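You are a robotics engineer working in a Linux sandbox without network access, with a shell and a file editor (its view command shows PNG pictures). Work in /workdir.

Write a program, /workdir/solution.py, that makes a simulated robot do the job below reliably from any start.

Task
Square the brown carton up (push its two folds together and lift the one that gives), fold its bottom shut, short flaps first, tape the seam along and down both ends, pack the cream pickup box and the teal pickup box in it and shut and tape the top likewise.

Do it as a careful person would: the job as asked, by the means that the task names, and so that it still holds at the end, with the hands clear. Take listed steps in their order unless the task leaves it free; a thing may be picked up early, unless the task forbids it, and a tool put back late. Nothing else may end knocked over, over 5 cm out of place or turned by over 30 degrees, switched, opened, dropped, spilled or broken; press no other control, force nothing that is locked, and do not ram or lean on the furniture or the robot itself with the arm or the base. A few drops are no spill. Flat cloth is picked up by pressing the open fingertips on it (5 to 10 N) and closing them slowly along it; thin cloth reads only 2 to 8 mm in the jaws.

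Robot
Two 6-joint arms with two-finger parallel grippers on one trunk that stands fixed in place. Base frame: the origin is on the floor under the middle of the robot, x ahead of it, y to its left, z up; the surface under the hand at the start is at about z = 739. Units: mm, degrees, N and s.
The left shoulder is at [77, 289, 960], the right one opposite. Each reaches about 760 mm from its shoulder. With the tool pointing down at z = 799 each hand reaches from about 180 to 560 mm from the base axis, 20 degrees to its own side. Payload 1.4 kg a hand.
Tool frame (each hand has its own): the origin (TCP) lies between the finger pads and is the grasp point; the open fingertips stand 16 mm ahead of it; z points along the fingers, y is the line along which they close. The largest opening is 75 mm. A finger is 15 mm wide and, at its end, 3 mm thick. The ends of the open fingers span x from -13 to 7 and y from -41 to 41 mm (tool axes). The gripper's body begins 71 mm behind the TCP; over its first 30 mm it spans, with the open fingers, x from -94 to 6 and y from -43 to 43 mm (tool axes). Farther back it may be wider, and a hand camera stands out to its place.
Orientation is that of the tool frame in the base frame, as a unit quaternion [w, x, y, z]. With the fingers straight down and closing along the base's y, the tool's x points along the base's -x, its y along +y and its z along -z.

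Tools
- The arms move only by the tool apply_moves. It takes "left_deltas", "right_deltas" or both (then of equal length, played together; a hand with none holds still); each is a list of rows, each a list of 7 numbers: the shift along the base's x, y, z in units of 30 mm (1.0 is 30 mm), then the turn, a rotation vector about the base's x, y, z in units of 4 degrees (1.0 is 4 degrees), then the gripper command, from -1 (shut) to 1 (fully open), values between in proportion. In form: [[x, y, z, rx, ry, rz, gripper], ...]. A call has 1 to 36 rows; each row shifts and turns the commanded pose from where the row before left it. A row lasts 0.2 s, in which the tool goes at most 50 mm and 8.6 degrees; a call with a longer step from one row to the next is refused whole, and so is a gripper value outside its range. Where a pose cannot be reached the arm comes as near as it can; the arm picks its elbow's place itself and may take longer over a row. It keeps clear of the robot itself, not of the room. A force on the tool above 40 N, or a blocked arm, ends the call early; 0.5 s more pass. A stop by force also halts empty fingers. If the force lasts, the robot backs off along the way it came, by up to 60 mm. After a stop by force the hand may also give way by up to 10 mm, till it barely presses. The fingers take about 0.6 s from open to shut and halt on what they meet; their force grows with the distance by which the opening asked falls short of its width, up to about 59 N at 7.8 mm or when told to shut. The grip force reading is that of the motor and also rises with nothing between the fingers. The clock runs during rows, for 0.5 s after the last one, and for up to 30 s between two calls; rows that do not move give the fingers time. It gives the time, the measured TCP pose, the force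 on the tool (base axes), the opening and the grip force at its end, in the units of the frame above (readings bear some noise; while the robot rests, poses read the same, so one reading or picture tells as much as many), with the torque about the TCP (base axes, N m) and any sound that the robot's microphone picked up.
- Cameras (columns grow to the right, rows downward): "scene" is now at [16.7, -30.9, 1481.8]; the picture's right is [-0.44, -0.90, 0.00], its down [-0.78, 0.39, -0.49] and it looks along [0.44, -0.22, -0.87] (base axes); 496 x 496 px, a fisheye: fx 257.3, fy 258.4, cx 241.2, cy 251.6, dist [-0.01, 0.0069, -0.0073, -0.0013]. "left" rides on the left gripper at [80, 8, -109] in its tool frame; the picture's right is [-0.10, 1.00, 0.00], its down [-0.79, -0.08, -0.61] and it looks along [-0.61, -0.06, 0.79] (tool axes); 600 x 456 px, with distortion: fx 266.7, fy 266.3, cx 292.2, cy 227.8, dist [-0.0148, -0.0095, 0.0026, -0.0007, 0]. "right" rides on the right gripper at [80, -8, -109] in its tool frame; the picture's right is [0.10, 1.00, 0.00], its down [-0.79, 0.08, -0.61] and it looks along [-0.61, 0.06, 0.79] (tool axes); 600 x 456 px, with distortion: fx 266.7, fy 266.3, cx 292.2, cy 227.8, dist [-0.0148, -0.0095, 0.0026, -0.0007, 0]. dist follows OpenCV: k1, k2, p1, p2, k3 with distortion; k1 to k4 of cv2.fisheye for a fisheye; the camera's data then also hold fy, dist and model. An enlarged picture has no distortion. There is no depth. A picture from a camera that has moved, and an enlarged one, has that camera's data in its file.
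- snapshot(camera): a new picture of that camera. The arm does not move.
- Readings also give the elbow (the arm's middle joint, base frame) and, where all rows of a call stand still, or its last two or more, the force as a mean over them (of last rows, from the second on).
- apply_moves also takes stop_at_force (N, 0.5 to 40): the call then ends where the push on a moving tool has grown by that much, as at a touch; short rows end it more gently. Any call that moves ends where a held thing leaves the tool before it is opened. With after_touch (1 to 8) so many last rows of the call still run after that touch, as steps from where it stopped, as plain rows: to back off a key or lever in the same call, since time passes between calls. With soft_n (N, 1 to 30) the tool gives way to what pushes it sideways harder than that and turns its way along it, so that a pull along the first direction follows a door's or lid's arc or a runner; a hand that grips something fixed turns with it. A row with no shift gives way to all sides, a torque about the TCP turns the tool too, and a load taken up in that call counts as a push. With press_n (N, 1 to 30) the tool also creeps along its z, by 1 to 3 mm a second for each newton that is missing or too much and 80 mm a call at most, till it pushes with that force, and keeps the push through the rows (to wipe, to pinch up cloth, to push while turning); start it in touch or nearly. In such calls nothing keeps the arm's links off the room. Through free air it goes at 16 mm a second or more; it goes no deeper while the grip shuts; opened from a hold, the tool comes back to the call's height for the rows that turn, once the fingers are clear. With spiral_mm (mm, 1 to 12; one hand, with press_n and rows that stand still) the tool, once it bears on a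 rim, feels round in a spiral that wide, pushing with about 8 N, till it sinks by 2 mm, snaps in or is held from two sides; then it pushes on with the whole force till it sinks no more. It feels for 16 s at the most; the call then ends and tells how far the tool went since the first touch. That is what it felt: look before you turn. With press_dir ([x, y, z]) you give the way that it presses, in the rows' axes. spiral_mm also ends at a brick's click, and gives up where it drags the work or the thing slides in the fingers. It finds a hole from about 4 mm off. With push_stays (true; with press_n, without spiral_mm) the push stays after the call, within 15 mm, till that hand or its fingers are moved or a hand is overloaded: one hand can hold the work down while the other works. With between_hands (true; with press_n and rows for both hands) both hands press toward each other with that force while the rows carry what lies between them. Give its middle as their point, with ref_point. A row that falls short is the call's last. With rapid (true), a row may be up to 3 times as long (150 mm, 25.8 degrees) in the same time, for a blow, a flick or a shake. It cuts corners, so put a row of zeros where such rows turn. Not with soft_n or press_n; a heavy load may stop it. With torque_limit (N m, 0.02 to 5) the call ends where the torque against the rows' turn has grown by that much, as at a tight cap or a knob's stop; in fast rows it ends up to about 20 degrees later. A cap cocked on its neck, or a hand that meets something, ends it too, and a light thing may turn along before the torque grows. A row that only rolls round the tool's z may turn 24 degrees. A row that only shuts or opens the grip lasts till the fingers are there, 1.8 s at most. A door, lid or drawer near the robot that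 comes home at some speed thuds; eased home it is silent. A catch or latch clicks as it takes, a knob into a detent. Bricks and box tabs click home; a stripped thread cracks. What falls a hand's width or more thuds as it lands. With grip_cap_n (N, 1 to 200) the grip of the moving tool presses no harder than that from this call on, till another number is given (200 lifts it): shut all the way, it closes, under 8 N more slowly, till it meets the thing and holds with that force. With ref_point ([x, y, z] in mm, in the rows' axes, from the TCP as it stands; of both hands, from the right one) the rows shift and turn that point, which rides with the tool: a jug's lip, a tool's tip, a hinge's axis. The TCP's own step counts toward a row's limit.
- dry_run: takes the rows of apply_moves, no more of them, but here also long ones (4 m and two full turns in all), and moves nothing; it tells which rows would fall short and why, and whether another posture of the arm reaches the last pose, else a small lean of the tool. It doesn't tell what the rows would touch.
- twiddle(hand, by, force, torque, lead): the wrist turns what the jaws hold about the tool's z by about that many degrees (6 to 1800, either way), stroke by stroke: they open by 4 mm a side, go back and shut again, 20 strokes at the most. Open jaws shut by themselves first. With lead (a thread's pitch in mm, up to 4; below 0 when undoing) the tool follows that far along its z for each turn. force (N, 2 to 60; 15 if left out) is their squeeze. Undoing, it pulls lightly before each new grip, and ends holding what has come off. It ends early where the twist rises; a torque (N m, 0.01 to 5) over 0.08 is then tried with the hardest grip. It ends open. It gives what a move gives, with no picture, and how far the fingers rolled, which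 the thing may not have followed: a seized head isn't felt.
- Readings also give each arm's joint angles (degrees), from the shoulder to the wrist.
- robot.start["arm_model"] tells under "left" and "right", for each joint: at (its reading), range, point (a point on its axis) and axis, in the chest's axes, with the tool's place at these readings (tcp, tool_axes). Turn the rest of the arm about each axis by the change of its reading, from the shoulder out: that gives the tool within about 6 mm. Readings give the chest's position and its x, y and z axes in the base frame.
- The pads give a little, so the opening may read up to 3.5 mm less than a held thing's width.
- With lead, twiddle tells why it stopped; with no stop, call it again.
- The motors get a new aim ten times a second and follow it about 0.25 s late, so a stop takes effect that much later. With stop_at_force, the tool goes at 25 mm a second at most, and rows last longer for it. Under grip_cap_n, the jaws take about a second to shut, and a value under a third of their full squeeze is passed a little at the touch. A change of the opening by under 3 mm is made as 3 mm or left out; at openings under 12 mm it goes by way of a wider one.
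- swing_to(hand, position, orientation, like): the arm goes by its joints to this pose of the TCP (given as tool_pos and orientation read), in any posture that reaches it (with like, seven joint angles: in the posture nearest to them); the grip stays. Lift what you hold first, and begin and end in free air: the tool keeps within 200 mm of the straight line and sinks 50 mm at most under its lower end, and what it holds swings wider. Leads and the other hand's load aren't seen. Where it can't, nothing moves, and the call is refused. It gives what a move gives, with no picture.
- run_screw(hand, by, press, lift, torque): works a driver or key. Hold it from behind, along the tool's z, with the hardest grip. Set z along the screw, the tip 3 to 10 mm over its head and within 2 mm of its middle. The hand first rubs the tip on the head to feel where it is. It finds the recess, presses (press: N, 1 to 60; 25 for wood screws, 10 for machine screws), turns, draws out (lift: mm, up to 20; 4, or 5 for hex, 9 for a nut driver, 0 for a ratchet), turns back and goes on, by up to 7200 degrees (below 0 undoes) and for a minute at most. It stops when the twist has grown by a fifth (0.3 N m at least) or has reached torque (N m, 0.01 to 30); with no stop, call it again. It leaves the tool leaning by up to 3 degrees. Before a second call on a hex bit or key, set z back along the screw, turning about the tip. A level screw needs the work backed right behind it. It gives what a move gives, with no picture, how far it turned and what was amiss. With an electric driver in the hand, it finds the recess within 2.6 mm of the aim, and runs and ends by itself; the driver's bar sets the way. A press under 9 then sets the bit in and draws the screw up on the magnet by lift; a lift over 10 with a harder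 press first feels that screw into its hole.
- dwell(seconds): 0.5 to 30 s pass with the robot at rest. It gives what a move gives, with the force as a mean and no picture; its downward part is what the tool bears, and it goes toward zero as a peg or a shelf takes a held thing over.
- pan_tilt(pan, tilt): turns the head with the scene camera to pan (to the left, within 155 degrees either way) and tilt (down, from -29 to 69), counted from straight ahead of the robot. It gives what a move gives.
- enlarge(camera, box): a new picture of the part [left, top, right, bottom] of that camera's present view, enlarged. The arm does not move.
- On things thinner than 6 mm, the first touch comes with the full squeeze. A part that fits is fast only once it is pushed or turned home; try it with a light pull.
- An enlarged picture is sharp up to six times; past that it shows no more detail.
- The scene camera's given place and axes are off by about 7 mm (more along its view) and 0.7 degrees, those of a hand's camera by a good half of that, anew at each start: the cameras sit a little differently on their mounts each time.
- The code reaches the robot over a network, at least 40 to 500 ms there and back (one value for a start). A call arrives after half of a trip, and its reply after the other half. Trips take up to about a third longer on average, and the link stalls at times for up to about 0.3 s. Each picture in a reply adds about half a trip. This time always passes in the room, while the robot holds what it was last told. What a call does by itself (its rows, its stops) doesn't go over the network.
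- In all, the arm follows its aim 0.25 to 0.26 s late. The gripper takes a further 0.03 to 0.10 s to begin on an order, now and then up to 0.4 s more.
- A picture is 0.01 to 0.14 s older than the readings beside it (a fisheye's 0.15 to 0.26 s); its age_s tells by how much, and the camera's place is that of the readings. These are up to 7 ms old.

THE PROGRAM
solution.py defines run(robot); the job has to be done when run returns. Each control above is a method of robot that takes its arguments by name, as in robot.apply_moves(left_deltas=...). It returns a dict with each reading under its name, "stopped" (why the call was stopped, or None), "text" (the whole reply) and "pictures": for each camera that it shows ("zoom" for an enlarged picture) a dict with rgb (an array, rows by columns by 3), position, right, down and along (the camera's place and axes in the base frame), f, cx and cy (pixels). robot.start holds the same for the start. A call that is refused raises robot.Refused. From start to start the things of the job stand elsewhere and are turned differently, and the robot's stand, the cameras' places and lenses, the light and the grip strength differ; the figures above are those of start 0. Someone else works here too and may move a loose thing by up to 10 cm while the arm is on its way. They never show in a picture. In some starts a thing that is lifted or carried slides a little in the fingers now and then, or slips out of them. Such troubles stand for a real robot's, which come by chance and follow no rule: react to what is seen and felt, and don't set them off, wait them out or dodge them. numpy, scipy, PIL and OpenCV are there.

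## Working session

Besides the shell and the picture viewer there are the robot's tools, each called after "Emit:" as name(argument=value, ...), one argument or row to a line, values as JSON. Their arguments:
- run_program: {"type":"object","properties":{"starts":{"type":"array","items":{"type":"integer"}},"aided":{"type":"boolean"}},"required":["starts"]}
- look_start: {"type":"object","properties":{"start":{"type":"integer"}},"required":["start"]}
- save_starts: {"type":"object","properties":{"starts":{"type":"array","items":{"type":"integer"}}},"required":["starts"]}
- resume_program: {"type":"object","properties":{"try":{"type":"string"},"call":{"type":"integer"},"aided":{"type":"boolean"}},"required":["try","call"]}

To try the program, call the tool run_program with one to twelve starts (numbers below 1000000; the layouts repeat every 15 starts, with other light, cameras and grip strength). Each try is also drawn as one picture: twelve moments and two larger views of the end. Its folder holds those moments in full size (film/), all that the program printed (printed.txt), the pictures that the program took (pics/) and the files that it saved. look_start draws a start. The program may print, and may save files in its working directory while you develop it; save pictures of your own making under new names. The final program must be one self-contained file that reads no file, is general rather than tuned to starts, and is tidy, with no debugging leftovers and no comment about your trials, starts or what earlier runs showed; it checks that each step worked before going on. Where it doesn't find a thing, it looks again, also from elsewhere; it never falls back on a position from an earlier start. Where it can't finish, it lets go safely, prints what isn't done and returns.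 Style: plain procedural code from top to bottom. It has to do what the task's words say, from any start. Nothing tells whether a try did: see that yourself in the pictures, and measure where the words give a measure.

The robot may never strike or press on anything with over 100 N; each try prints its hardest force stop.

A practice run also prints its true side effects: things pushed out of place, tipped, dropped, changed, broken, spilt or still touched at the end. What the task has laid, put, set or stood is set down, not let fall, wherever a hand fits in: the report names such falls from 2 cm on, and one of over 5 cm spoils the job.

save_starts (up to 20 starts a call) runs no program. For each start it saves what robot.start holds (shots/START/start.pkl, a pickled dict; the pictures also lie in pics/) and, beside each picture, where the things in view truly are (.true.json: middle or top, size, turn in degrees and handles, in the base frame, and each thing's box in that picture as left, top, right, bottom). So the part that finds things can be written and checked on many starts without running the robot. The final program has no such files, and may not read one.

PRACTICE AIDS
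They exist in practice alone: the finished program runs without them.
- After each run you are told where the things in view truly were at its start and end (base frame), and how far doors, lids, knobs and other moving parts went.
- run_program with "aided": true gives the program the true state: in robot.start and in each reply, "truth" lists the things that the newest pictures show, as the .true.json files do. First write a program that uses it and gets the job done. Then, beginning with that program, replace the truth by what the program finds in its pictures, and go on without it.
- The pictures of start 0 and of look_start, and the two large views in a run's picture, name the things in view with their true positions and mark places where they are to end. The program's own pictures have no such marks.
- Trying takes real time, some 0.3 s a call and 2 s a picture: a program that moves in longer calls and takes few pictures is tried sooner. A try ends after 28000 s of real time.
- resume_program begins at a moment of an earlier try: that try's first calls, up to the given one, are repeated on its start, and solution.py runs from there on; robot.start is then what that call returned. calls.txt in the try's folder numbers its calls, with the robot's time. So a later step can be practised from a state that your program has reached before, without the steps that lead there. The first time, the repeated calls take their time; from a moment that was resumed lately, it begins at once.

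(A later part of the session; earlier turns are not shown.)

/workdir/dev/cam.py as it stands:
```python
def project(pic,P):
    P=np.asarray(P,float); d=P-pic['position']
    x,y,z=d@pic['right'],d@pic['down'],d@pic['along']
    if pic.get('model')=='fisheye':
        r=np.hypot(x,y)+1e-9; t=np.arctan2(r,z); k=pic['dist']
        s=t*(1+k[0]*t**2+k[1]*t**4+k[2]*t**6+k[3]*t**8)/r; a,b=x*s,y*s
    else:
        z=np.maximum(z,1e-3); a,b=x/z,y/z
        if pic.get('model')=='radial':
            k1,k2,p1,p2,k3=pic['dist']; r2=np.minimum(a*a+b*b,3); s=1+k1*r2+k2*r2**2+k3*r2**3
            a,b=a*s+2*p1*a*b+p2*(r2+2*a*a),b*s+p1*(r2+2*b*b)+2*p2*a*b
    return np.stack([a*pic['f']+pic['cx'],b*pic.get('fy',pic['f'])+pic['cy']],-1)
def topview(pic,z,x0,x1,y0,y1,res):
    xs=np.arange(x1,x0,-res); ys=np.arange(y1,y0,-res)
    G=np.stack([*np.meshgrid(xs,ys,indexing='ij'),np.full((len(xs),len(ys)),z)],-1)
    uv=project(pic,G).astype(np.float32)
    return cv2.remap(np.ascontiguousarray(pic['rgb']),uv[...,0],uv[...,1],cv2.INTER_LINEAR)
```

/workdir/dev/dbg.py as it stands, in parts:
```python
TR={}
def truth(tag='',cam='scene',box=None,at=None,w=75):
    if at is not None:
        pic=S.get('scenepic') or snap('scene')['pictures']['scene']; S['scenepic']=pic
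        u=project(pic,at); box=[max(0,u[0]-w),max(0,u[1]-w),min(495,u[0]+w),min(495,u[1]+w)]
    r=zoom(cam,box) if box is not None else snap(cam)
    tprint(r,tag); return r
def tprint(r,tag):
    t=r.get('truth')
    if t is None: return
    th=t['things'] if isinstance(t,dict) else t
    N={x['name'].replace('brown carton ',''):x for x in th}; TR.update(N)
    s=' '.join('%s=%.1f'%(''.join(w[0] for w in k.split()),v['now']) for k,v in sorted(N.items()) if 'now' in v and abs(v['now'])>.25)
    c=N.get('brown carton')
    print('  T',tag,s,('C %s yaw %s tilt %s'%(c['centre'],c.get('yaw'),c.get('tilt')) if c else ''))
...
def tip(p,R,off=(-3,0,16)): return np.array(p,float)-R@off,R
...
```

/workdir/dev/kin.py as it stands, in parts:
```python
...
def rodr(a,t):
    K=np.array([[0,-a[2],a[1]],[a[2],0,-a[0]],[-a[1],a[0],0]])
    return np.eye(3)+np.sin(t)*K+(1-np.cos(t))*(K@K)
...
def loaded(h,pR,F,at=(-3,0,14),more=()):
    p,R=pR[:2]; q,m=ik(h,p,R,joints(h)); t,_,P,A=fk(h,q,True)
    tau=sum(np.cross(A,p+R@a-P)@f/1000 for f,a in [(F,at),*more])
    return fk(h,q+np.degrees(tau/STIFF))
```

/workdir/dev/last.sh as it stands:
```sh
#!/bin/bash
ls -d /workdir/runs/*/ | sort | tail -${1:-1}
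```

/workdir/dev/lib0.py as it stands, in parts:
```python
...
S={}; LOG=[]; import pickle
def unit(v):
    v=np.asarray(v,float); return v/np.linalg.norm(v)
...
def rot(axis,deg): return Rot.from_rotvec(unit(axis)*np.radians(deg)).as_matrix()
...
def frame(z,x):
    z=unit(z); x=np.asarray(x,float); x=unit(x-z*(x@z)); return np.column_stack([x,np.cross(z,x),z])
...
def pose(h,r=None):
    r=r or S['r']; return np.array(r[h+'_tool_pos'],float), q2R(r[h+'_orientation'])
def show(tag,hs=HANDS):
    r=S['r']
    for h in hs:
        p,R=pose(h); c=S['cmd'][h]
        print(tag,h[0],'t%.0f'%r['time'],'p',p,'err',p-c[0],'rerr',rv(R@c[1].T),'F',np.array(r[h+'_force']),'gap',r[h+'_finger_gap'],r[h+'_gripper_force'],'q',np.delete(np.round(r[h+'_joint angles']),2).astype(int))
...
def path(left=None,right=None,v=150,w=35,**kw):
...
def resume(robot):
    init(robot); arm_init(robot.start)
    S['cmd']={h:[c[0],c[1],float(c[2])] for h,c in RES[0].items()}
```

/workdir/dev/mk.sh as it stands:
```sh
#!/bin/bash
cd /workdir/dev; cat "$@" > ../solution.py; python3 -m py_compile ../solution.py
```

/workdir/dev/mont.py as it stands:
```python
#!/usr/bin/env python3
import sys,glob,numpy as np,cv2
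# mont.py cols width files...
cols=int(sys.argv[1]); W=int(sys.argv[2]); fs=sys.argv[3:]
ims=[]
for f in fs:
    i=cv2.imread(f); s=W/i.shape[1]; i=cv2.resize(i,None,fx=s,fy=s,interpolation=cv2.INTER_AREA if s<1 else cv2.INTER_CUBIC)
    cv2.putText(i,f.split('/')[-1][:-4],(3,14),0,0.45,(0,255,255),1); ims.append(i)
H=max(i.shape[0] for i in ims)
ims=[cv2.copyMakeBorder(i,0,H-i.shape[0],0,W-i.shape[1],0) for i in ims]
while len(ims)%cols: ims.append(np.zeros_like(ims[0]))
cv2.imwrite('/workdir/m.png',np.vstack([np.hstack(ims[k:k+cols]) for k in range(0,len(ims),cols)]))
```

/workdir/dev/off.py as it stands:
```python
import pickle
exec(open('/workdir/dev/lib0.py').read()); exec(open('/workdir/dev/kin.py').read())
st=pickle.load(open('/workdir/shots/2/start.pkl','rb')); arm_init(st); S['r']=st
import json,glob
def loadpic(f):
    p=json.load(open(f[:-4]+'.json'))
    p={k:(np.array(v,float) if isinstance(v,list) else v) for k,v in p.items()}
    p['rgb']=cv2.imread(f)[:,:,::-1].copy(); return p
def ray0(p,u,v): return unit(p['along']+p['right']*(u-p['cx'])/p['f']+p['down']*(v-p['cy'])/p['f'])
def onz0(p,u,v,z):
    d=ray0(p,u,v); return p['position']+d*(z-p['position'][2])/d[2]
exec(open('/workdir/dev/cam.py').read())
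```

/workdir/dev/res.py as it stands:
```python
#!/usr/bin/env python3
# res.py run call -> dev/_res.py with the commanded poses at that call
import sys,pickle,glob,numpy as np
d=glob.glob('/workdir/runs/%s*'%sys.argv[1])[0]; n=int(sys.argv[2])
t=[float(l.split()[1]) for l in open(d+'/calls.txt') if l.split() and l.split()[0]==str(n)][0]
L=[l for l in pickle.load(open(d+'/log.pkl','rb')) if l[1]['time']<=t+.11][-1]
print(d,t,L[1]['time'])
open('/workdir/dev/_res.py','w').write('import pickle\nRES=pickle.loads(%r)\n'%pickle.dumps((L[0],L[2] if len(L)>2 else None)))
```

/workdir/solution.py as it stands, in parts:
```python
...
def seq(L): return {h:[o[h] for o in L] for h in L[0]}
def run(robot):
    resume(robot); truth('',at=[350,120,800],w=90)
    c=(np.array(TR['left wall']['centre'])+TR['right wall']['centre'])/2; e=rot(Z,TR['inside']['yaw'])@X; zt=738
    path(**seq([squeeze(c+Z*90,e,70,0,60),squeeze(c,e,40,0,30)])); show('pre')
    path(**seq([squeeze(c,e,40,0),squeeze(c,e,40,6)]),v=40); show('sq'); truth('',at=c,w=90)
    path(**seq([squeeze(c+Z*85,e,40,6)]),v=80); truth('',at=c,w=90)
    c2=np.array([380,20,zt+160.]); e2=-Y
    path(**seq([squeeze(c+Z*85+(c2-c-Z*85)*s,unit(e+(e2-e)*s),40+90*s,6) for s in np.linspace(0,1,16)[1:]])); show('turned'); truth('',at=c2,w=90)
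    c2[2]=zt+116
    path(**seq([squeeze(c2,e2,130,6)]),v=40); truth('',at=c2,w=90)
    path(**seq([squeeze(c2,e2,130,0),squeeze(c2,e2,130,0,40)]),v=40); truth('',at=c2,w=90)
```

View /workdir/m.png

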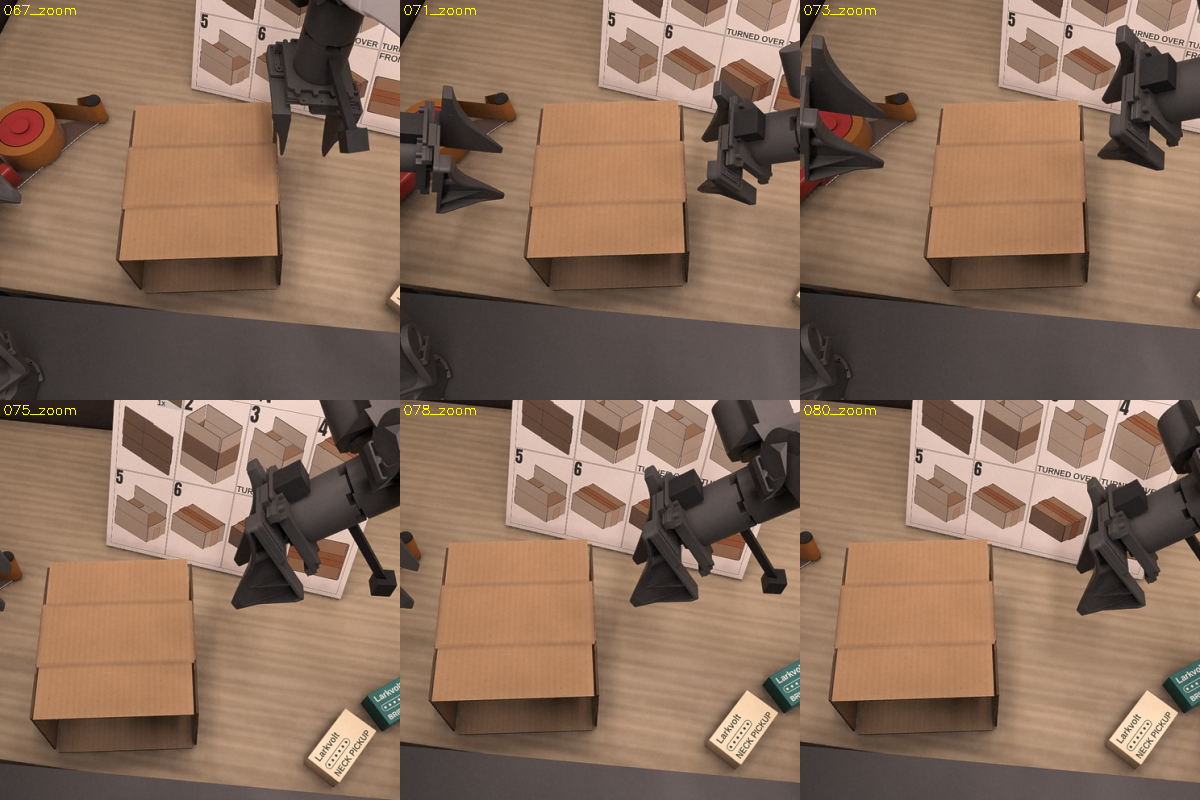

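```bash
cd /workdir/dev; cat > ika.py <<'E'
def ika(h,p,R):
    sg=1 if h=='left' else -1
    w=p+R@[-44,0,-166.3]-[60,300*sg,960]; az=np.arctan2(w[1],w[0]); M=rodr(Z,-az)@R; z=M[:,2]
    q6=np.arcsin(np.clip(z[1],-1,1)); ph=np.arctan2(-z[2],z[0])
    N=(rodr(Y,ph)@rodr(Z,q6)).T@M; q7=np.arctan2(N[1,0],-N[2,0])
    r=np.hypot(w[0],w[1])-20-74*np.cos(ph); hz=w[2]+74*np.sin(ph); d=np.hypot(r,hz); a,b=264,252.24
    over=max(0,d-a-b+1); d-=over
    q2=np.arctan2(r,hz)-np.arccos(np.clip((a*a+d*d-b*b)/(2*a*d),-1,1)); q4=np.pi-np.arccos(np.clip((a*a+b*b-d*d)/(2*a*b),-1,1))+np.arctan2(60,245)
    q=np.degrees([-az*sg,q2,q4,ph+np.pi/2-q2-q4,np.pi/2+q6*sg,-q7*sg]); q[3]=(q[3]+180)%360-180; m=S['arm'][h]
    return q,(-over if over else min(np.min(q-m['lo']),np.min(m['hi']-q)))
E
echo "exec(open('/workdir/dev/ika.py').read()); exec(open('/workdir/dev/dbg.py').read())" >> off.py
cat > t1.py <<'E'
exec(open('/workdir/dev/off.py').read())
print(S['arm']['left']['lo'],S['arm']['left']['hi'],S['arm']['right']['lo'],S['arm']['right']['hi'])
def sq(c,e,pitch,tilt,out=0):
    a=np.cross(Z,e); o={}
    for h,n in (('left',e),('right',-e)):
        d=rot(-e,pitch)@a; R=frame(n+d*np.tan(np.radians(tilt)),d)
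        o[h]=ika(h,*tip(c-n*(103.5+out),R,(-13,0,16)))
    return o
for tilt in (20,30,40):
  for x in (330,380,430):
    for y in (0,40):
      print(tilt,x,y,' | '.join(' '.join('%4d'%min(v[1] for o in (0,30) for v in sq(np.array([x,y,740+z]),-Y,p,tilt,o).values()) for p in ps) for z,ps in ((73,(20,30,40,50,60)),(118,(20,30,40,50,60)),(155,(90,110,120,130,140,150)),(118,(120,130,140,150)))))
print(sq(np.array([380,0,813]),-Y,40,30),sq(np.array([380,0,860]),-Y,130,30))
E
python3 t1.py
```

```text
[-148.  -88.    2.  -88.    2. -118.] [173. 118. 175.  88. 178. 118.] [-148.  -88.    2.  -88.    2. -118.] [173. 118. 175.  88. 178. 118.]
20 330 0  -37  -22   -3   12   15 |  -25   -5    7   11   16 |   18   16   15   10    1   -8 |   15   14    7   -2
20 330 40  -38  -24  -10    1    1 |  -26  -10    1    1    1 |    7   12    6   -1   -8  -15 |   12    4   -2  -10
20 380 0  -19   -4   12   18   18 |   -8    8   19   18   18 |   18   16   14    3   -7  -17 |   15    9   -2  -13
20 380 40  -20   -8    5    7    7 |  -10    3    8    7    7 |   10    9    0   -8  -16  -24 |    6   -2  -11  -20
20 430 0   -5    9   18   18   18 |    4   18   18   18   18 |   18   16    6   -6  -19  -31 |   11   -1  -14  -27
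20 430 40   -7    4   12   11   10 |    1   12   12   11   10 |   12    3   -7  -17  -28  -38 |   -1  -12  -23  -34
30 330 0  -44  -25   -2    8   13 |  -30   -4    3    9   15 |   28   26   19    8   -2  -12 |   24   15    3   -6
30 330 40  -43  -25   -4    8   13 |  -29   -5    3    9   15 |   21   17    8    0   -9  -17 |   15    6   -3  -12
30 380 0  -23   -5   13   20   25 |  -10    9   15   20   27 |   28   24   12    0  -11  -23 |   18    6   -6  -18
30 380 40  -23   -6   10   20   21 |  -11    7   15   20   21 |   22   13    2   -8  -18  -28 |    8   -2  -12  -23
30 430 0   -8    8   25   31   30 |    2   20   26   31   30 |   28   16    2  -11  -26    0 |    9   -5  -20  -41
30 430 40   -8    6   22   22   22 |    1   17   23   22   22 |   23    6   -6  -19  -33   -3 |    0  -13  -27  -34
40 330 0  -52  -27    0    5   12 |  -36   -4    1    8   16 |   38   27   16    4   -6  -16 |   23   11    0  -11
40 330 40  -53  -27    0    5   12 |  -37   -4    0    8   16 |   30   18    8   -1  -11  -20 |   15    5   -5  -15
40 380 0  -28   -5   11   17   24 |  -12    7   12   19   27 |   38   21    8   -4  -17  -30 |   15    2  -11  -24
40 380 40  -28   -5   11   16   24 |  -11    6   11   19   27 |   29   13    1   -9  -21  -33 |    8   -3  -15  -28
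40 430 0  -11    8   23   28   36 |    1   18   23   30   38 |   38   13   -1  -17   -4  -24 |    5  -11  -32  -22
40 430 40  -10    8   23   28   29 |    1   18   23   29   29 |   29    6   -7  -23   -7  -28 |   -1  -16  -33  -26
{'left': (array([ 13.3,  34.6, 158.8, -74.1,  41. , -77. ]), np.float64(13.94546597560337)), 'right': (array([ 13.3,  34.6, 158.8, -74.1,  41. , -77. ]), np.float64(13.94546597560337))} {'left': (array([  7.8,  47.3,  85.8,  74.7,  25.6, -76.1]), np.float64(13.317129416067587)), 'right': (array([  7.8,  47.3,  85.8,  74.7,  25.6, -76.1]), np.float64(13.317129416067587))}
```

```bash
cd /workdir/dev; cat ika.py >> kin.py; cat >> kin.py <<'E'
def ik(h,p,R,q0=None): return ika(h,np.array(p,float),R)
E
cat > sq.py <<'E'
def squeeze(c,e,pitch,F,out=0,tilt=30):
    a=np.cross(Z,e); o={}
    for h,n in (('left',e),('right',-e)):
        d=rot(-e,pitch)@a; R=frame(n+d*np.tan(np.radians(tilt)),d)
        o[h]=(*loaded(h,tip(c-n*(103.5+out),R,(-13,0,16)),n*F+Z*(.5 if F else 0),(-13,0,16)),.8)
    return o
def seq(L): return {h:[o[h] for o in L] for h in L[0]}
E
cat > e5.py <<'E'
def run(robot):
    resume(robot); truth('',at=[350,120,800],w=90)
    c=(np.array(TR['left wall']['centre'])+TR['right wall']['centre'])/2; e=rot(Z,TR['inside']['yaw'])@X; zt=738
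    path(**seq([squeeze(c+Z*90,e,80,0,40,50),squeeze(c,e,80,0,30,50)])); show('pre')
    path(**seq([squeeze(c,e,80,0,0,35),squeeze(c,e,80,6,0,35)]),v=40); show('sq'); truth('',at=c,w=90)
    c1=np.array([375,0,zt+73.]); e2=-Y
    path(**seq([squeeze(c+(c1-c)*s+Z*z,unit(e+(e2-e)*s),80,6,0,35) for s,z in ((0,15),(.5,15),(1,15),(1,0))]),v=80); c=c1; e=e2
    path(**seq([squeeze(c,e,80,0,0,35),squeeze(c,e,80,0,20),squeeze(c,e,60,0,20),squeeze(c,e,40,0,20)]),v=80); truth('',at=c,w=90)
    path(**seq([squeeze(c,e,40,0),squeeze(c,e,40,6)]),v=40); show('sq'); truth('',at=c,w=90)
    path(**seq([squeeze(c+Z*80,e,40,6)]),v=80)
    path(**seq([squeeze(c+Z*80,e,40+90*s,6,0,30-10*s) for s in np.linspace(0,1,16)[1:]])); show('turned'); truth('',at=c+Z*50,w=90)
    c[2]=zt+116
    path(**seq([squeeze(c,e,130,6,0,20)]),v=40); truth('',at=c,w=90)
    path(**seq([squeeze(c,e,130,0,0,20),squeeze(c,e,130,0,30,20)]),v=40); truth('',at=c,w=90)
E
python3 res.py 017 54; ./mk.sh _res.py lib0.py kin.py cam.py dbg.py sq.py e5.py
cat > fake.py <<'E'
# offline dry run of solution.py against a perfect robot; truth is frozen
import sys,pickle,numpy as np,json,glob,os
src=open('/workdir/solution.py').read(); g={}; exec(src,g); os.chdir('/tmp')
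st=pickle.load(open('/workdir/shots/7/start.pkl','rb'))
TRU=eval(sys.argv[1]) if len(sys.argv)>1 else {}
base={t['name'].replace('brown carton ',''):t for t in json.load(open(glob.glob('/workdir/shots/7/pics/*scene*.true.json')[0]))['things']}
for k,v in TRU.items(): base.setdefault(k,{'name':k}).update(v)
st['truth']=list(base.values())
class Rb:
    start=st
    def __init__(s):
        s.p={h:[np.array(st[h+'_tool_pos']),g['q2R'](st[h+'_orientation'])] for h in('left','right')}
        if 'RES' in g:
            s.p={h:list(c[:2]) for h,c in g['RES'][0].items()}; s.start=s.rep()
    def rep(s,**k):
        r=dict(st); r['stopped']=None; r['text']=''
        for h,(p,R) in s.p.items(): r[h+'_tool_pos']=list(p); r[h+'_orientation']=g['R2q'](R)
        return r
    def apply_moves(s,**k):
        for h in s.p:
            for row in k.get(h+'_deltas',[]): s.p[h]=[s.p[h][0]+np.array(row[:3])*30,g['frv'](np.array(row[3:6])*4)@s.p[h][1]]
        return s.rep()
    snapshot=enlarge=pan_tilt=dwell=rep
import builtins
g['print']=lambda *a,**k: builtins.print(*a,'line',sys._getframe(2).f_lineno-src[:src.index('def run(')].count('\n'),**k) if '!!' in str(a[0]) else None
g['run'](Rb()); print('fake ok')
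E
python3 fake.py "{'left wall':{'centre':[328,226,812]},'right wall':{'centre':[353,24,812]},'inside':{'yaw':-83}}"
```

```text
/workdir/runs/017_start7 52.5 52.4
fake ok
```

Emit:
resume_program(
  try="017_start7",
  call=54,
  aided=true,
)

```text
start 7: the program crashed; ended at 53 s after 2 calls; force stops 0; side effects: none; picture: runs/019_start7/film.png
truly, at the start (base frame, mm): cream pickup box middle [253.0, -195.0, 755.0], turned -36.0 degrees; brown carton inside top [299.0, 141.0, 811.0], turned -77.0 degrees; teal pickup box middle [374.0, -220.0, 755.0], turned -57.0 degrees; brown carton left wall middle [331.0, 179.0, 746.0], turned to 2.0 degrees (shut 90.0, open 0.0); brown carton left bottom flap middle [255.0, 162.0, 746.0], turned to 0.0 degrees (shut 90.0, open 0.0); brown carton front bottom flap middle [258.0, 132.0, 740.0], turned to 0.0 degrees (shut 90.0, open 0.0); brown carton left top flap middle [406.0, 197.0, 746.0], turned to 0.0 degrees (shut 90.0, open 0.0); brown carton front top flap middle [417.0, 168.0, 740.0], turned to 0.0 degrees (shut 90.0, open 0.0); brown carton back wall middle [369.0, 14.0, 748.0], turned to 178.0 degrees (shut 90.0, open 0.0); brown carton back bottom flap middle [290.0, -5.0, 748.0], turned to 0.0 degrees (shut 90.0, open 0.0); brown carton back top flap middle [449.0, 32.0, 748.0], turned to 0.0 degrees (shut 90.0, open 0.0); carton leaflet middle [648.0, -24.0, 871.0], turned -101.0 degrees; red tape gun middle [413.0, 458.0, 767.0], turned -29.0 degrees; green jack plug middle [481.0, -459.0, 780.0], turned -93.0 degrees
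truly, at the end (base frame, mm): brown carton middle [340.0, 125.0, 740.0], turned -83.0 degrees; cream pickup box middle [253.0, -195.0, 755.0], turned -36.0 degrees; teal pickup box middle [336.0, -289.0, 755.0], turned -56.0 degrees; brown carton right wall middle [353.0, 24.0, 812.0], turned to 89.8 degrees (shut 90.0, open 0.0); brown carton back wall middle [340.0, 125.0, 883.0], turned to 90.2 degrees (shut 90.0, open 0.0); brown carton right bottom flap middle [276.0, 15.0, 811.0], turned to -0.0 degrees (shut 90.0, open 0.0); brown carton right top flap middle [430.0, 34.0, 811.0], turned to -0.0 degrees (shut 90.0, open 0.0); brown carton left wall middle [328.0, 226.0, 812.0], turned to 89.8 degrees (shut 90.0, open 0.0); brown carton back bottom flap middle [260.0, 115.0, 883.0], turned to 0.0 degrees (shut 90.0, open 0.0); brown carton back top flap middle [421.0, 135.0, 883.0], turned to 0.0 degrees (shut 90.0, open 0.0); brown carton left bottom flap middle [251.0, 217.0, 812.0], turned to 0.0 degrees (shut 90.0, open 0.0); red tape gun middle [414.0, 459.0, 767.0], turned -29.0 degrees; brown carton left top flap middle [405.0, 236.0, 812.0], turned to 0.9 degrees (shut 90.0, open 0.0); brown carton front bottom flap middle [260.0, 115.0, 740.0], turned to 0.0 degrees (shut 90.0, open 0.0); brown carton front top flap middle [421.0, 136.0, 740.0], turned to 0.2 degrees (shut 90.0, open 0.0); carton leaflet middle [648.0, -24.0, 871.0], turned -101.0 degrees
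truly, parts that move: brown carton left wall turns from 90 (shut) to 0 (open) degrees: 2 at the start, 2 to 89.8 on the way, 89.8 at the end; brown carton left bottom flap turns from 90 (shut) to 0 (open) degrees: 0 at the start, 0 to 0 on the way, 0 at the end; brown carton front bottom flap turns from 90 (shut) to 0 (open) degrees: 0 at the start, 0 to 0 on the way, 0 at the end; brown carton left top flap turns from 90 (shut) to 0 (open) degrees: 0 at the start, 0 to 0.9 on the way, 0.9 at the end; brown carton front top flap turns from 90 (shut) to 0 (open) degrees: 0 at the start, 0 to 0.2 on the way, 0.2 at the end; brown carton back wall turns from 90 (shut) to 0 (open) degrees: 178 at the start, 90.2 to 178 on the way, 90.2 at the end; brown carton back bottom flap turns from 90 (shut) to 0 (open) degrees: 0 at the start, 0 to 0 on the way, 0 at the end; brown carton back top flap turns from 90 (shut) to 0 (open) degrees: 0 at the start, 0 to 0 on the way, 0 at the end
  T  bw=90.2 ltf=0.9 lw=89.8 rw=89.8 C [340.0, 125.0, 740.0] yaw -83.0 tilt 0
Traceback (most recent call last):
  File "solution.py", line 196, in run
    c=(np.array(TR['left wall']['centre'])+TR['right wall']['centre'])/2; e=rot(Z,TR['inside']['yaw'])@X; zt=738
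                                                                                  ~~^^^^^^^^^^
KeyError: 'inside'
```

```bash
cd /workdir; python3 dev/mont.py 3 400 $(ls $(dev/last.sh)/pics/*zoom.png | tail -6); tail -1 $(dev/last.sh)/calls.txt
```

```text
56 52.7 s enlarge
```

View /workdir/m.png

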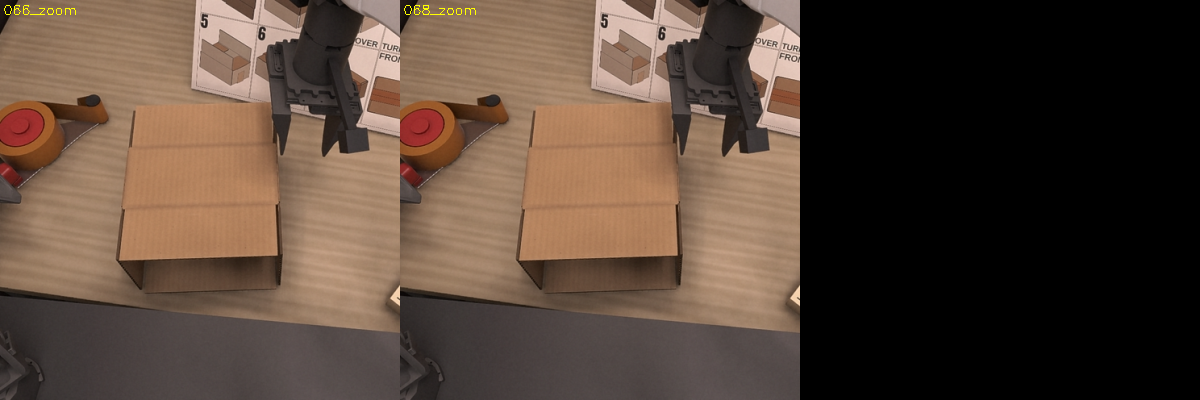

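```bash
cd /workdir/dev; sed -i "s/e=rot(Z,TR\['inside'\]\['yaw'\])@X; zt/e=rot(Z,-83)@X; zt/" e5.py;  ./mk.sh _res.py lib0.py kin.py cam.py dbg.py sq.py e5.py
```

```text
(no output)
```

Emit:
resume_program(
  try="017_start7",
  call=54,
  aided=true,
)

```text
start 7: the program ran to its end; ended at 76 s after 17 calls; force stops 0; side effects: none; picture: runs/020_start7/film.png
truly, at the start (base frame, mm): cream pickup box middle [253.0, -195.0, 755.0], turned -36.0 degrees; brown carton inside top [299.0, 141.0, 811.0], turned -77.0 degrees; teal pickup box middle [374.0, -220.0, 755.0], turned -57.0 degrees; brown carton left wall middle [331.0, 179.0, 746.0], turned to 2.0 degrees (shut 90.0, open 0.0); brown carton left bottom flap middle [255.0, 162.0, 746.0], turned to 0.0 degrees (shut 90.0, open 0.0); brown carton front bottom flap middle [258.0, 132.0, 740.0], turned to 0.0 degrees (shut 90.0, open 0.0); brown carton left top flap middle [406.0, 197.0, 746.0], turned to 0.0 degrees (shut 90.0, open 0.0); brown carton front top flap middle [417.0, 168.0, 740.0], turned to 0.0 degrees (shut 90.0, open 0.0); brown carton back wall middle [369.0, 14.0, 748.0], turned to 178.0 degrees (shut 90.0, open 0.0); brown carton back bottom flap middle [290.0, -5.0, 748.0], turned to 0.0 degrees (shut 90.0, open 0.0); brown carton back top flap middle [449.0, 32.0, 748.0], turned to 0.0 degrees (shut 90.0, open 0.0); carton leaflet middle [648.0, -24.0, 871.0], turned -101.0 degrees; red tape gun middle [413.0, 458.0, 767.0], turned -29.0 degrees; green jack plug middle [481.0, -459.0, 780.0], turned -93.0 degrees
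truly, at the end (base frame, mm): brown carton middle [359.0, 9.0, 740.0], turned -93.0 degrees; cream pickup box middle [253.0, -195.0, 755.0], turned -36.0 degrees; teal pickup box middle [336.0, -289.0, 755.0], turned -56.0 degrees; brown carton left wall middle [365.0, 106.0, 812.0], turned to 86.6 degrees (shut 90.0, open 0.0); brown carton right wall middle [353.0, -97.0, 811.0], turned to 86.6 degrees (shut 90.0, open 0.0); brown carton right top flap middle [430.0, -101.0, 811.0], turned to 1.5 degrees (shut 90.0, open 0.0); brown carton left top flap middle [442.0, 101.0, 812.0], turned to 1.2 degrees (shut 90.0, open 0.0); brown carton left bottom flap middle [288.0, 111.0, 812.0], turned to 0.0 degrees (shut 90.0, open 0.0); brown carton right bottom flap middle [276.0, -92.0, 811.0], turned to 0.8 degrees (shut 90.0, open 0.0); brown carton back wall middle [359.0, 1.0, 883.0], turned to 93.4 degrees (shut 90.0, open 0.0); brown carton back top flap middle [440.0, -4.0, 883.0], turned to 0.0 degrees (shut 90.0, open 0.0); brown carton back bottom flap middle [278.0, 5.0, 883.0], turned to 0.0 degrees (shut 90.0, open 0.0); brown carton front top flap middle [440.0, 4.0, 740.0], turned to 1.3 degrees (shut 90.0, open 0.0); brown carton front bottom flap middle [278.0, 13.0, 740.0], turned to 0.2 degrees (shut 90.0, open 0.0); carton leaflet middle [648.0, -24.0, 871.0], turned -101.0 degrees; red tape gun middle [414.0, 459.0, 767.0], turned -29.0 degrees
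truly, parts that move: brown carton left wall turns from 90 (shut) to 0 (open) degrees: 2 at the start, 2 to 89.8 on the way, 86.6 at the end; brown carton left bottom flap turns from 90 (shut) to 0 (open) degrees: 0 at the start, 0 to 0 on the way, 0 at the end; brown carton front bottom flap turns from 90 (shut) to 0 (open) degrees: 0 at the start, 0 to 0.2 on the way, 0.2 at the end; brown carton left top flap turns from 90 (shut) to 0 (open) degrees: 0 at the start, 0 to 5 on the way, 1.2 at the end; brown carton front top flap turns from 90 (shut) to 0 (open) degrees: 0 at the start, 0 to 1.3 on the way, 1.3 at the end; brown carton back wall turns from 90 (shut) to 0 (open) degrees: 178 at the start, 90.2 to 178 on the way, 93.4 at the end; brown carton back bottom flap turns from 90 (shut) to 0 (open) degrees: 0 at the start, 0 to 0 on the way, 0 at the end; brown carton back top flap turns from 90 (shut) to 0 (open) degrees: 0 at the start, 0 to 0 on the way, 0 at the end
  T  bw=90.2 ltf=0.9 lw=89.8 rw=89.8 C [340.0, 125.0, 740.0] yaw -83.0 tilt 0
pre l t57 p [324.3 277.3 820.1] err [ 3.2 -0.2  4.2] rerr [-0.3 -1.  -0. ] F [0.8 0.8 1.1] gap 67.3 0.2 q [-12   5 144  25  49 -96]
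pre r t57 p [362.6 -23.8 821.3] err [4.1 3.9 5.4] rerr [ 0.4 -0.8 -0.1] F [-0.8 -0.3  0.3] gap 67.3 0.1 q [ 35  22 123   5  60 -57]
sq l t59 p [323.6 245.1 809.8] err [  0.3  12.9 -10.1] rerr [5.  0.5 0.5] F [-1.1  5.   0.6] gap 67.3 0.1 q [ -13   14  143   23   35 -102]
sq r t59 p [355.3  10.  815.1] err [  2.2 -13.9 -14. ] rerr [-4.5  1.2 -3.1] F [ 0.8 -5.3 -0.6] gap 67.3 0.1 q [ 34  27 127 -14  47 -53]
  T  bw=93.7 ltf=0.9 lw=86.3 rw=86.3 C [339.0, 125.0, 740.0] yaw -83.0 tilt 0
  T  bw=103.4 ltf=0.9 lw=76.6 rbf=0.8 rw=76.6 C [374.0, 20.0, 740.0] yaw -89.0 tilt 0
sq l t67 p [374.3 118.5 815.2] err [ 3.9 11.5 -4.8] rerr [1.2 0.5 2.7] F [-0.4  2.3  0.8] gap 67.3 0.0 q [ 14  35 160 -77  39 -77]
sq r t67 p [ 374.3 -114.4  813.3] err [ 4.  -7.4 -6.7] rerr [-1.4  1.1 -2.9] F [ 0.2 -2.1  0.4] gap 67.3 0.0 q [ 15  36 160 -77  40 -76]
  T  bw=93.4 ltf=0.9 lw=86.6 rbf=0.8 rw=86.6 C [373.0, 6.0, 740.0] yaw -89.0 tilt 0
turned l t72 p [375.7 114.5 899.6] err [4.5 4.5 4.8] rerr [ 0.1 -1.4  0.9] F [-1.9  2.4  2.3] gap 67.3 0.1 q [  6  40  94  70  14 -75]
turned r t72 p [ 369.  -115.8  889.4] err [-2.2 -5.8 -5.4] rerr [-2.9  0.1  0.4] F [-2.7 -3.3  0.7] gap 67.3 0.1 q [  7  40  95  69  16 -73]
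  T  bw=92.7 ftf=0.3 ltf=0.9 lw=87.3 rbf=0.8 rw=87.3 C [359.0, 8.0, 740.0] yaw -94.0 tilt 0
  T  bw=93.6 ftf=1.3 ltf=4.8 lw=86.4 rbf=0.8 rtf=1.8 rw=86.4 C [359.0, 9.0, 740.0] yaw -93.0 tilt 0
  T  bw=93.4 ftf=1.3 ltf=1.2 lw=86.6 rbf=0.8 rtf=1.5 rw=86.6 C [359.0, 9.0, 740.0] yaw -93.0 tilt 0
```

```bash
cd /workdir; python3 dev/mont.py 3 400 $(ls $(dev/last.sh)/pics/*zoom.png | tail -6); tail -1 $(dev/last.sh)/calls.txt
```

```text
71 76.0 s enlarge
```

View /workdir/m.png

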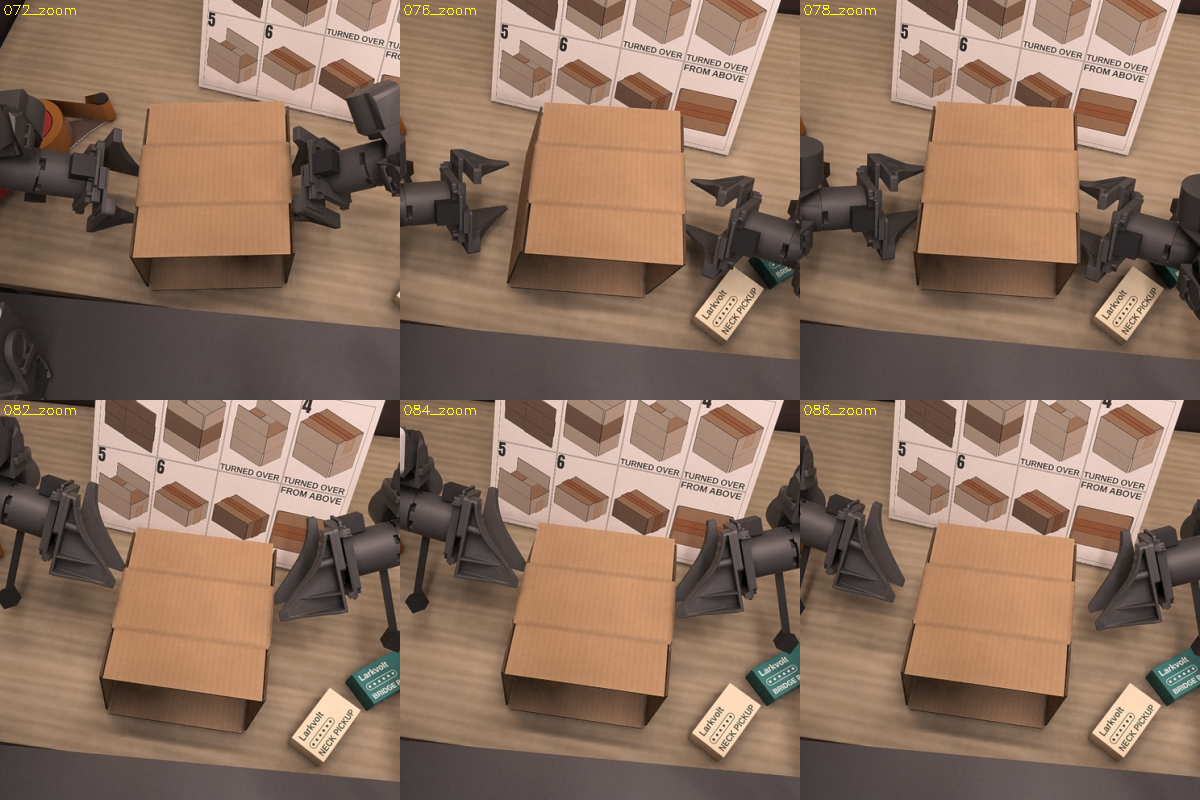

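```bash
cd /workdir/dev; sed -n 55,64p ../runs/020_start7/calls.txt | tr '\n' ';'; cat > e5.py <<'E'
def run(robot):
    resume(robot); zt=738; c=np.array([375,0,zt+73.]); e=-Y
    path(**seq([squeeze(c,e,40,0),squeeze(c,e,40,8)]),v=40); o=0
    while S['r']['left_force'][1]-S['r']['right_force'][1]<15 and o>-20:
        o-=3; path(**seq([squeeze(c,e,40,8,o)]),v=40)
    show('sq%d'%o); truth('',at=c,w=90)
    path(**seq([squeeze(c+Z*80,e,40,8,o)]),v=80); truth('',at=c,w=90)
    path(**seq([squeeze(c+Z*80,e,40+90*s,8,o,30-10*s) for s in np.linspace(0,1,16)[1:]])); show('turned'); truth('',at=c+Z*50,w=90)
    c[2]=zt+116
    path(**seq([squeeze(c,e,130,8,o,20)]),v=40); truth('',at=c,w=90)
    path(**seq([squeeze(c,e,130,0,0,20),squeeze(c,e,130,0,30,20)]),v=40); truth('',at=c,w=90)
E
python3 res.py 020 62; ./mk.sh _res.py lib0.py kin.py cam.py dbg.py sq.py e5.py
```

```text
55 52.6 s snapshot;56 52.7 s enlarge;57 57.1 s apply_moves;58 59.2 s apply_moves;59 59.3 s enlarge;60 62.4 s apply_moves;61 65.1 s apply_moves;62 65.2 s enlarge;63 67.0 s apply_moves;64 67.0 s enlarge;/workdir/runs/020_start7 65.2 65.1
```

Emit:
resume_program(
  try="020_start7",
  call=62,
  aided=true,
)

```text
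start 7: the program ran to its end; ended at 79 s after 13 calls; force stops 0; side effects: carton back top is still touched; carton right top is still touched; picture: runs/021_start7/film.png
truly, at the start (base frame, mm): cream pickup box middle [253.0, -195.0, 755.0], turned -36.0 degrees; brown carton inside top [299.0, 141.0, 811.0], turned -77.0 degrees; teal pickup box middle [374.0, -220.0, 755.0], turned -57.0 degrees; brown carton left wall middle [331.0, 179.0, 746.0], turned to 2.0 degrees (shut 90.0, open 0.0); brown carton left bottom flap middle [255.0, 162.0, 746.0], turned to 0.0 degrees (shut 90.0, open 0.0); brown carton front bottom flap middle [258.0, 132.0, 740.0], turned to 0.0 degrees (shut 90.0, open 0.0); brown carton left top flap middle [406.0, 197.0, 746.0], turned to 0.0 degrees (shut 90.0, open 0.0); brown carton front top flap middle [417.0, 168.0, 740.0], turned to 0.0 degrees (shut 90.0, open 0.0); brown carton back wall middle [369.0, 14.0, 748.0], turned to 178.0 degrees (shut 90.0, open 0.0); brown carton back bottom flap middle [290.0, -5.0, 748.0], turned to 0.0 degrees (shut 90.0, open 0.0); brown carton back top flap middle [449.0, 32.0, 748.0], turned to 0.0 degrees (shut 90.0, open 0.0); carton leaflet middle [648.0, -24.0, 871.0], turned -101.0 degrees; red tape gun middle [413.0, 458.0, 767.0], turned -29.0 degrees; green jack plug middle [481.0, -459.0, 780.0], turned -93.0 degrees
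truly, at the end (base frame, mm): brown carton middle [362.0, 1.0, 743.0], turned -93.0 degrees; cream pickup box middle [253.0, -195.0, 755.0], turned -36.0 degrees; teal pickup box middle [336.0, -289.0, 755.0], turned -56.0 degrees; brown carton left wall middle [371.0, 96.0, 814.0], turned to 84.9 degrees (shut 90.0, open 0.0); brown carton right wall middle [362.0, -107.0, 814.0], turned to 84.9 degrees (shut 90.0, open 0.0); brown carton left top flap middle [448.0, 93.0, 809.0], turned to -1.4 degrees (shut 90.0, open 0.0); brown carton right top flap middle [439.0, -112.0, 809.0], turned to -1.7 degrees (shut 90.0, open 0.0); brown carton back wall middle [371.0, -12.0, 885.0], turned to 95.1 degrees (shut 90.0, open 0.0); brown carton left bottom flap middle [294.0, 100.0, 819.0], turned to 0.0 degrees (shut 90.0, open 0.0); brown carton back top flap middle [452.0, -16.0, 879.0], turned to 1.6 degrees (shut 90.0, open 0.0); brown carton right bottom flap middle [285.0, -103.0, 819.0], turned to 0.8 degrees (shut 90.0, open 0.0); brown carton back bottom flap middle [290.0, -8.0, 891.0], turned to 0.0 degrees (shut 90.0, open 0.0); brown carton front top flap middle [443.0, -3.0, 740.0], turned to 3.7 degrees (shut 90.0, open 0.0); brown carton front bottom flap middle [281.0, 4.0, 748.0], turned to 0.3 degrees (shut 90.0, open 0.0); carton leaflet middle [648.0, -24.0, 871.0], turned -101.0 degrees; red tape gun middle [414.0, 459.0, 767.0], turned -29.0 degrees
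truly, parts that move: brown carton left wall turns from 90 (shut) to 0 (open) degrees: 2 at the start, 2 to 92.5 on the way, 84.9 at the end; brown carton left bottom flap turns from 90 (shut) to 0 (open) degrees: 0 at the start, 0 to 0 on the way, 0 at the end; brown carton front bottom flap turns from 90 (shut) to 0 (open) degrees: 0 at the start, 0 to 0.3 on the way, 0.3 at the end; brown carton left top flap turns from 90 (shut) to 0 (open) degrees: 0 at the start, -1.4 to 1 on the way, -1.4 at the end; brown carton front top flap turns from 90 (shut) to 0 (open) degrees: 0 at the start, 0 to 3.7 on the way, 3.7 at the end; brown carton back wall turns from 90 (shut) to 0 (open) degrees: 178 at the start, 87.6 to 178 on the way, 95.1 at the end; brown carton back bottom flap turns from 90 (shut) to 0 (open) degrees: 0 at the start, 0 to 0 on the way, 0 at the end; brown carton back top flap turns from 90 (shut) to 0 (open) degrees: 0 at the start, 0 to 2.7 on the way, 1.6 at the end
sq-6 l t69 p [376.5 116.7 815.1] err [ 9.  21.1 -8.2] rerr [2.  1.  5.5] F [0.3 7.1 0.9] gap 67.3 0.0 q [ 14  35 160 -78  41 -76]
sq-6 r t69 p [ 374.7 -112.5  813.4] err [  7.3 -16.9  -9.8] rerr [-2.3  1.6 -5.1] F [-0.3 -7.9  0.5] gap 67.3 0.0 q [ 15  35 160 -77  41 -76]
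  T  bw=90.2 ltf=0.9 lw=89.8 rbf=0.8 rw=89.8 C [369.0, 2.0, 740.0] yaw -92.0 tilt 0
  T  bw=89.1 ltf=0.8 lw=90.9 rbf=0.8 rw=90.9 C [367.0, 0.0, 740.0] yaw -93.0 tilt 0
turned l t74 p [377.7 110.7 903.5] err [ 6.9 10.6  6.1] rerr [ 0.7 -1.6  1.2] F [-0.9  7.1  2.7] gap 67.3 0.0 q [  6  39  94  68  13 -73]
turned r t74 p [ 382.5 -105.8  908.3] err [11.7 -5.7 10.9] rerr [ 0.2 -2.7 -1.8] F [-0.1 -5.4  5. ] gap 67.3 0.0 q [  7  38  95  65  12 -70]
  T  btf=2.3 bw=88.4 fbf=0.3 ftf=1.1 ltf=1.0 lw=91.6 rbf=0.8 rw=91.6 C [362.0, 1.0, 740.0] yaw -93.0 tilt 0
  T  btf=2.7 bw=87.6 fbf=0.3 ftf=3.3 ltf=1.0 lw=92.5 rbf=0.8 rtf=0.3 rw=92.5 C [362.0, 1.0, 742.0] yaw -93.0 tilt 3
  T  btf=1.6 bw=92.9 fbf=0.3 ftf=3.0 ltf=-1.4 lw=87.1 rbf=0.8 rtf=-1.2 rw=87.1 C [362.0, 1.0, 742.0] yaw -93.0 tilt 3
```

```bash
cd /workdir; python3 dev/mont.py 3 400 $(ls $(dev/last.sh)/pics/*zoom.png | tail -3); tail -1 $(dev/last.sh)/calls.txt
```

```text
75 78.5 s enlarge
```

View /workdir/m.png

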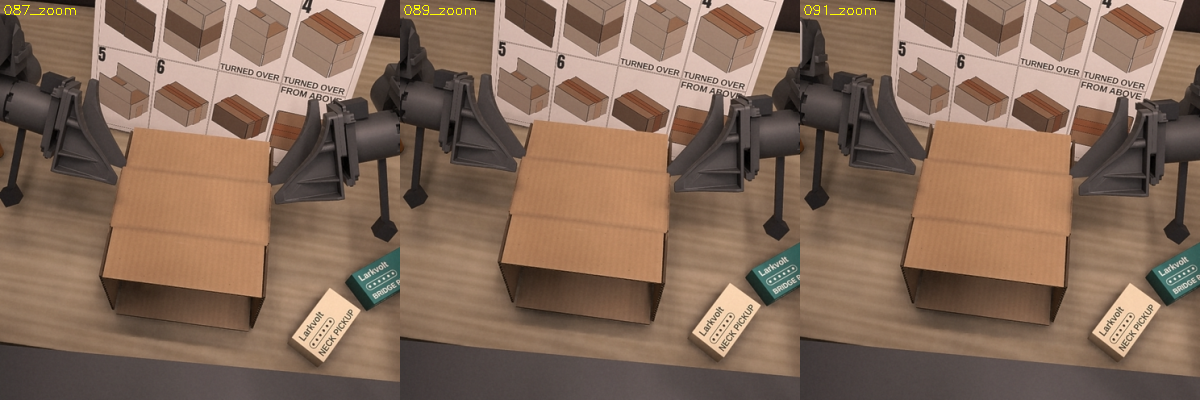

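```bash
cd /workdir; cat > dev/lg.py <<'E'
import pickle,sys,glob,numpy as np
np.set_printoptions(precision=1,suppress=True)
L=pickle.load(open(glob.glob('/workdir/runs/%s*'%sys.argv[1])[0]+'/log.pkl','rb'))
for l in L[int(sys.argv[2]):int(sys.argv[3])]:
    c,r=l[:2]
    print(r['time'],*[x for h in (sys.argv[4:] or ('left','right')) for x in ('|',np.array(r[h+'_tool_pos']),np.array(r[h+'_tool_pos'])-c[h][0],'F',r[h+'_force'],'M',r[h+'_moment'],r[h+'_finger_gap'])])
E
python3 dev/lg.py 021 0 9;  python3 dev/mont.py 2 500 $(ls $(dev/last.sh)/pics/*zoom.png | tail -5 | head -2)
```

```text
67.2 | [374.7 117.5 816.8] [ 7.5 15.7 -5.9] F [0.4, 4.3, 0.2] M [-0.09, -0.03, 0.07] 67.3 | [ 373.7 -113.6  814.8] [  6.5 -11.8  -7.9] F [-2.1, -3.4, -1.8] M [0.05, -0.04, -0.16] 67.3
68.0 | [375.1 116.7 816. ] [ 7.7 18.  -7. ] F [-0.6, 6.2, 1.3] M [-0.09, 0.0, 0.05] 67.3 | [ 374.  -113.1  814.5] [  6.7 -14.4  -8.5] F [-0.1, -5.9, 0.5] M [0.17, -0.01, -0.1] 67.3
68.7 | [376.5 116.7 815.1] [ 9.  21.1 -8.2] F [0.3, 7.1, 0.9] M [-0.08, 0.02, 0.04] 67.3 | [ 374.7 -112.5  813.4] [  7.3 -16.9  -9.8] F [-0.3, -7.9, 0.5] M [0.08, 0.02, -0.05] 67.3
70.7 | [377.6 116.  888.9] [ 11.   20.2 -15. ] F [1.3, 7.5, -1.5] M [0.2, -0.01, -0.17] 67.3 | [ 372.6 -112.1  886.1] [  6.1 -16.3 -17.8] F [0.5, -7.5, -1.3] M [-0.16, -0.04, 0.21] 67.3
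74.5 | [377.7 110.7 903.5] [ 6.9 10.6  6.1] F [-0.9, 7.1, 2.7] M [0.13, -0.09, 0.24] 67.3 | [ 382.5 -105.8  908.3] [11.7 -5.7 10.9] F [-0.1, -5.4, 5.0] M [-0.12, -0.19, -0.19] 67.3
76.1 | [385.6 111.6 899.1] [14.5 11.6 38.6] F [-0.9, 11.0, 12.2] M [0.11, -0.22, 0.31] 66.6 | [ 390.7 -104.6  904.1] [19.6 -4.6 43.6] F [0.8, -10.7, 12.2] M [-0.21, -0.29, -0.25] 67.0
78.4 | [382.2 123.7 894.7] [ 11.5 -29.4  45.9] F [-0.4, -2.2, 3.1] M [0.3, -0.08, -0.01] 67.3 | [ 388.4 -118.1  903. ] [17.7 34.9 54.2] F [-1.3, 1.7, 12.4] M [0.17, -0.34, 0.01] 66.6
```

View /workdir/m.png

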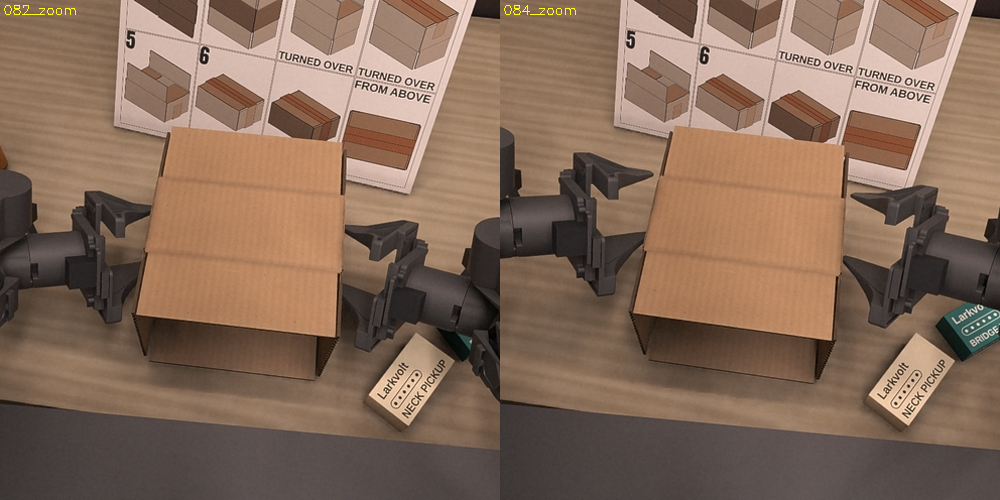

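```bash
cd /workdir/dev; cat > sq.py <<'E'
def squeeze(c,e,pitch,F,out=0,tilt=30,roll=0,g=.8):
    a=np.cross(Z,e); o={}
    for h,n,sg in (('left',e,1),('right',-e,-1)):
        d=rot(-e,pitch)@a; R=frame(n+d*np.tan(np.radians(tilt)),d)@rot(Z,roll*sg)
        w=(g+1)*18.75+3; P=np.array([[x,y,16] for x in(-13,7) for y in(-w,w)]); k=P@R.T@n; at=P[k>k.max()-1].mean(0)
        o[h]=(*loaded(h,tip(c-n*(103.5+out),R,at),n*F+Z*(.5 if F else 0),at),g)
    return o
def seq(L): return {h:[o[h] for o in L] for h in L[0]}
E
cat > e5.py <<'E'
def run(robot):
    resume(robot); zt=738; c=np.array([375,0,zt+80.]); e=-Y
    path(**seq([squeeze(c,e,80,0,25)]))
    for k in (dict(tilt=3,roll=0),dict(tilt=25,roll=-90,g=-1),dict(tilt=25,roll=-150,g=-1)):
        path(**seq([squeeze(c,e,80,0,25,**k)]))
        path(**seq([squeeze(c,e,80,0,**k),squeeze(c,e,80,10,-5,**k)]),v=40); truth('',at=c,w=90)
        path(**seq([squeeze(c+Z*50,e,80,10,-5,**k)]),v=30); robot.dwell(seconds=.5); show(str(k)); truth('',at=c,w=90)
        path(**seq([squeeze(c,e,80,10,-5,**k),squeeze(c,e,80,0,25,**k)]),v=50)
E
./mk.sh _res.py lib0.py kin.py cam.py dbg.py sq.py e5.py; python3 fake.py
```

```text
!!! reach (np.float64(-3.292988070803105), 'left', 0, array([  -1.7,   45.5,  118.1,   37.6,    3.2, -121.3])) line 5
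!!! reach (np.float64(1.1789060364251682), 'right', 0, array([  0.7,  40.1, 132.6, -14.4,   3.2, -78.3])) line 6
!!! reach (np.float64(1.427289032131473), 'right', 0, array([  6.2,  37.9, 140.7, -55.7,   3.4, -43.7])) line 7
!!! reach (np.float64(-3.2929880708031334), 'left', 1, array([  -1.7,   45.5,  118.1,   37.6,    3.2, -121.3])) line 8
fake ok
```

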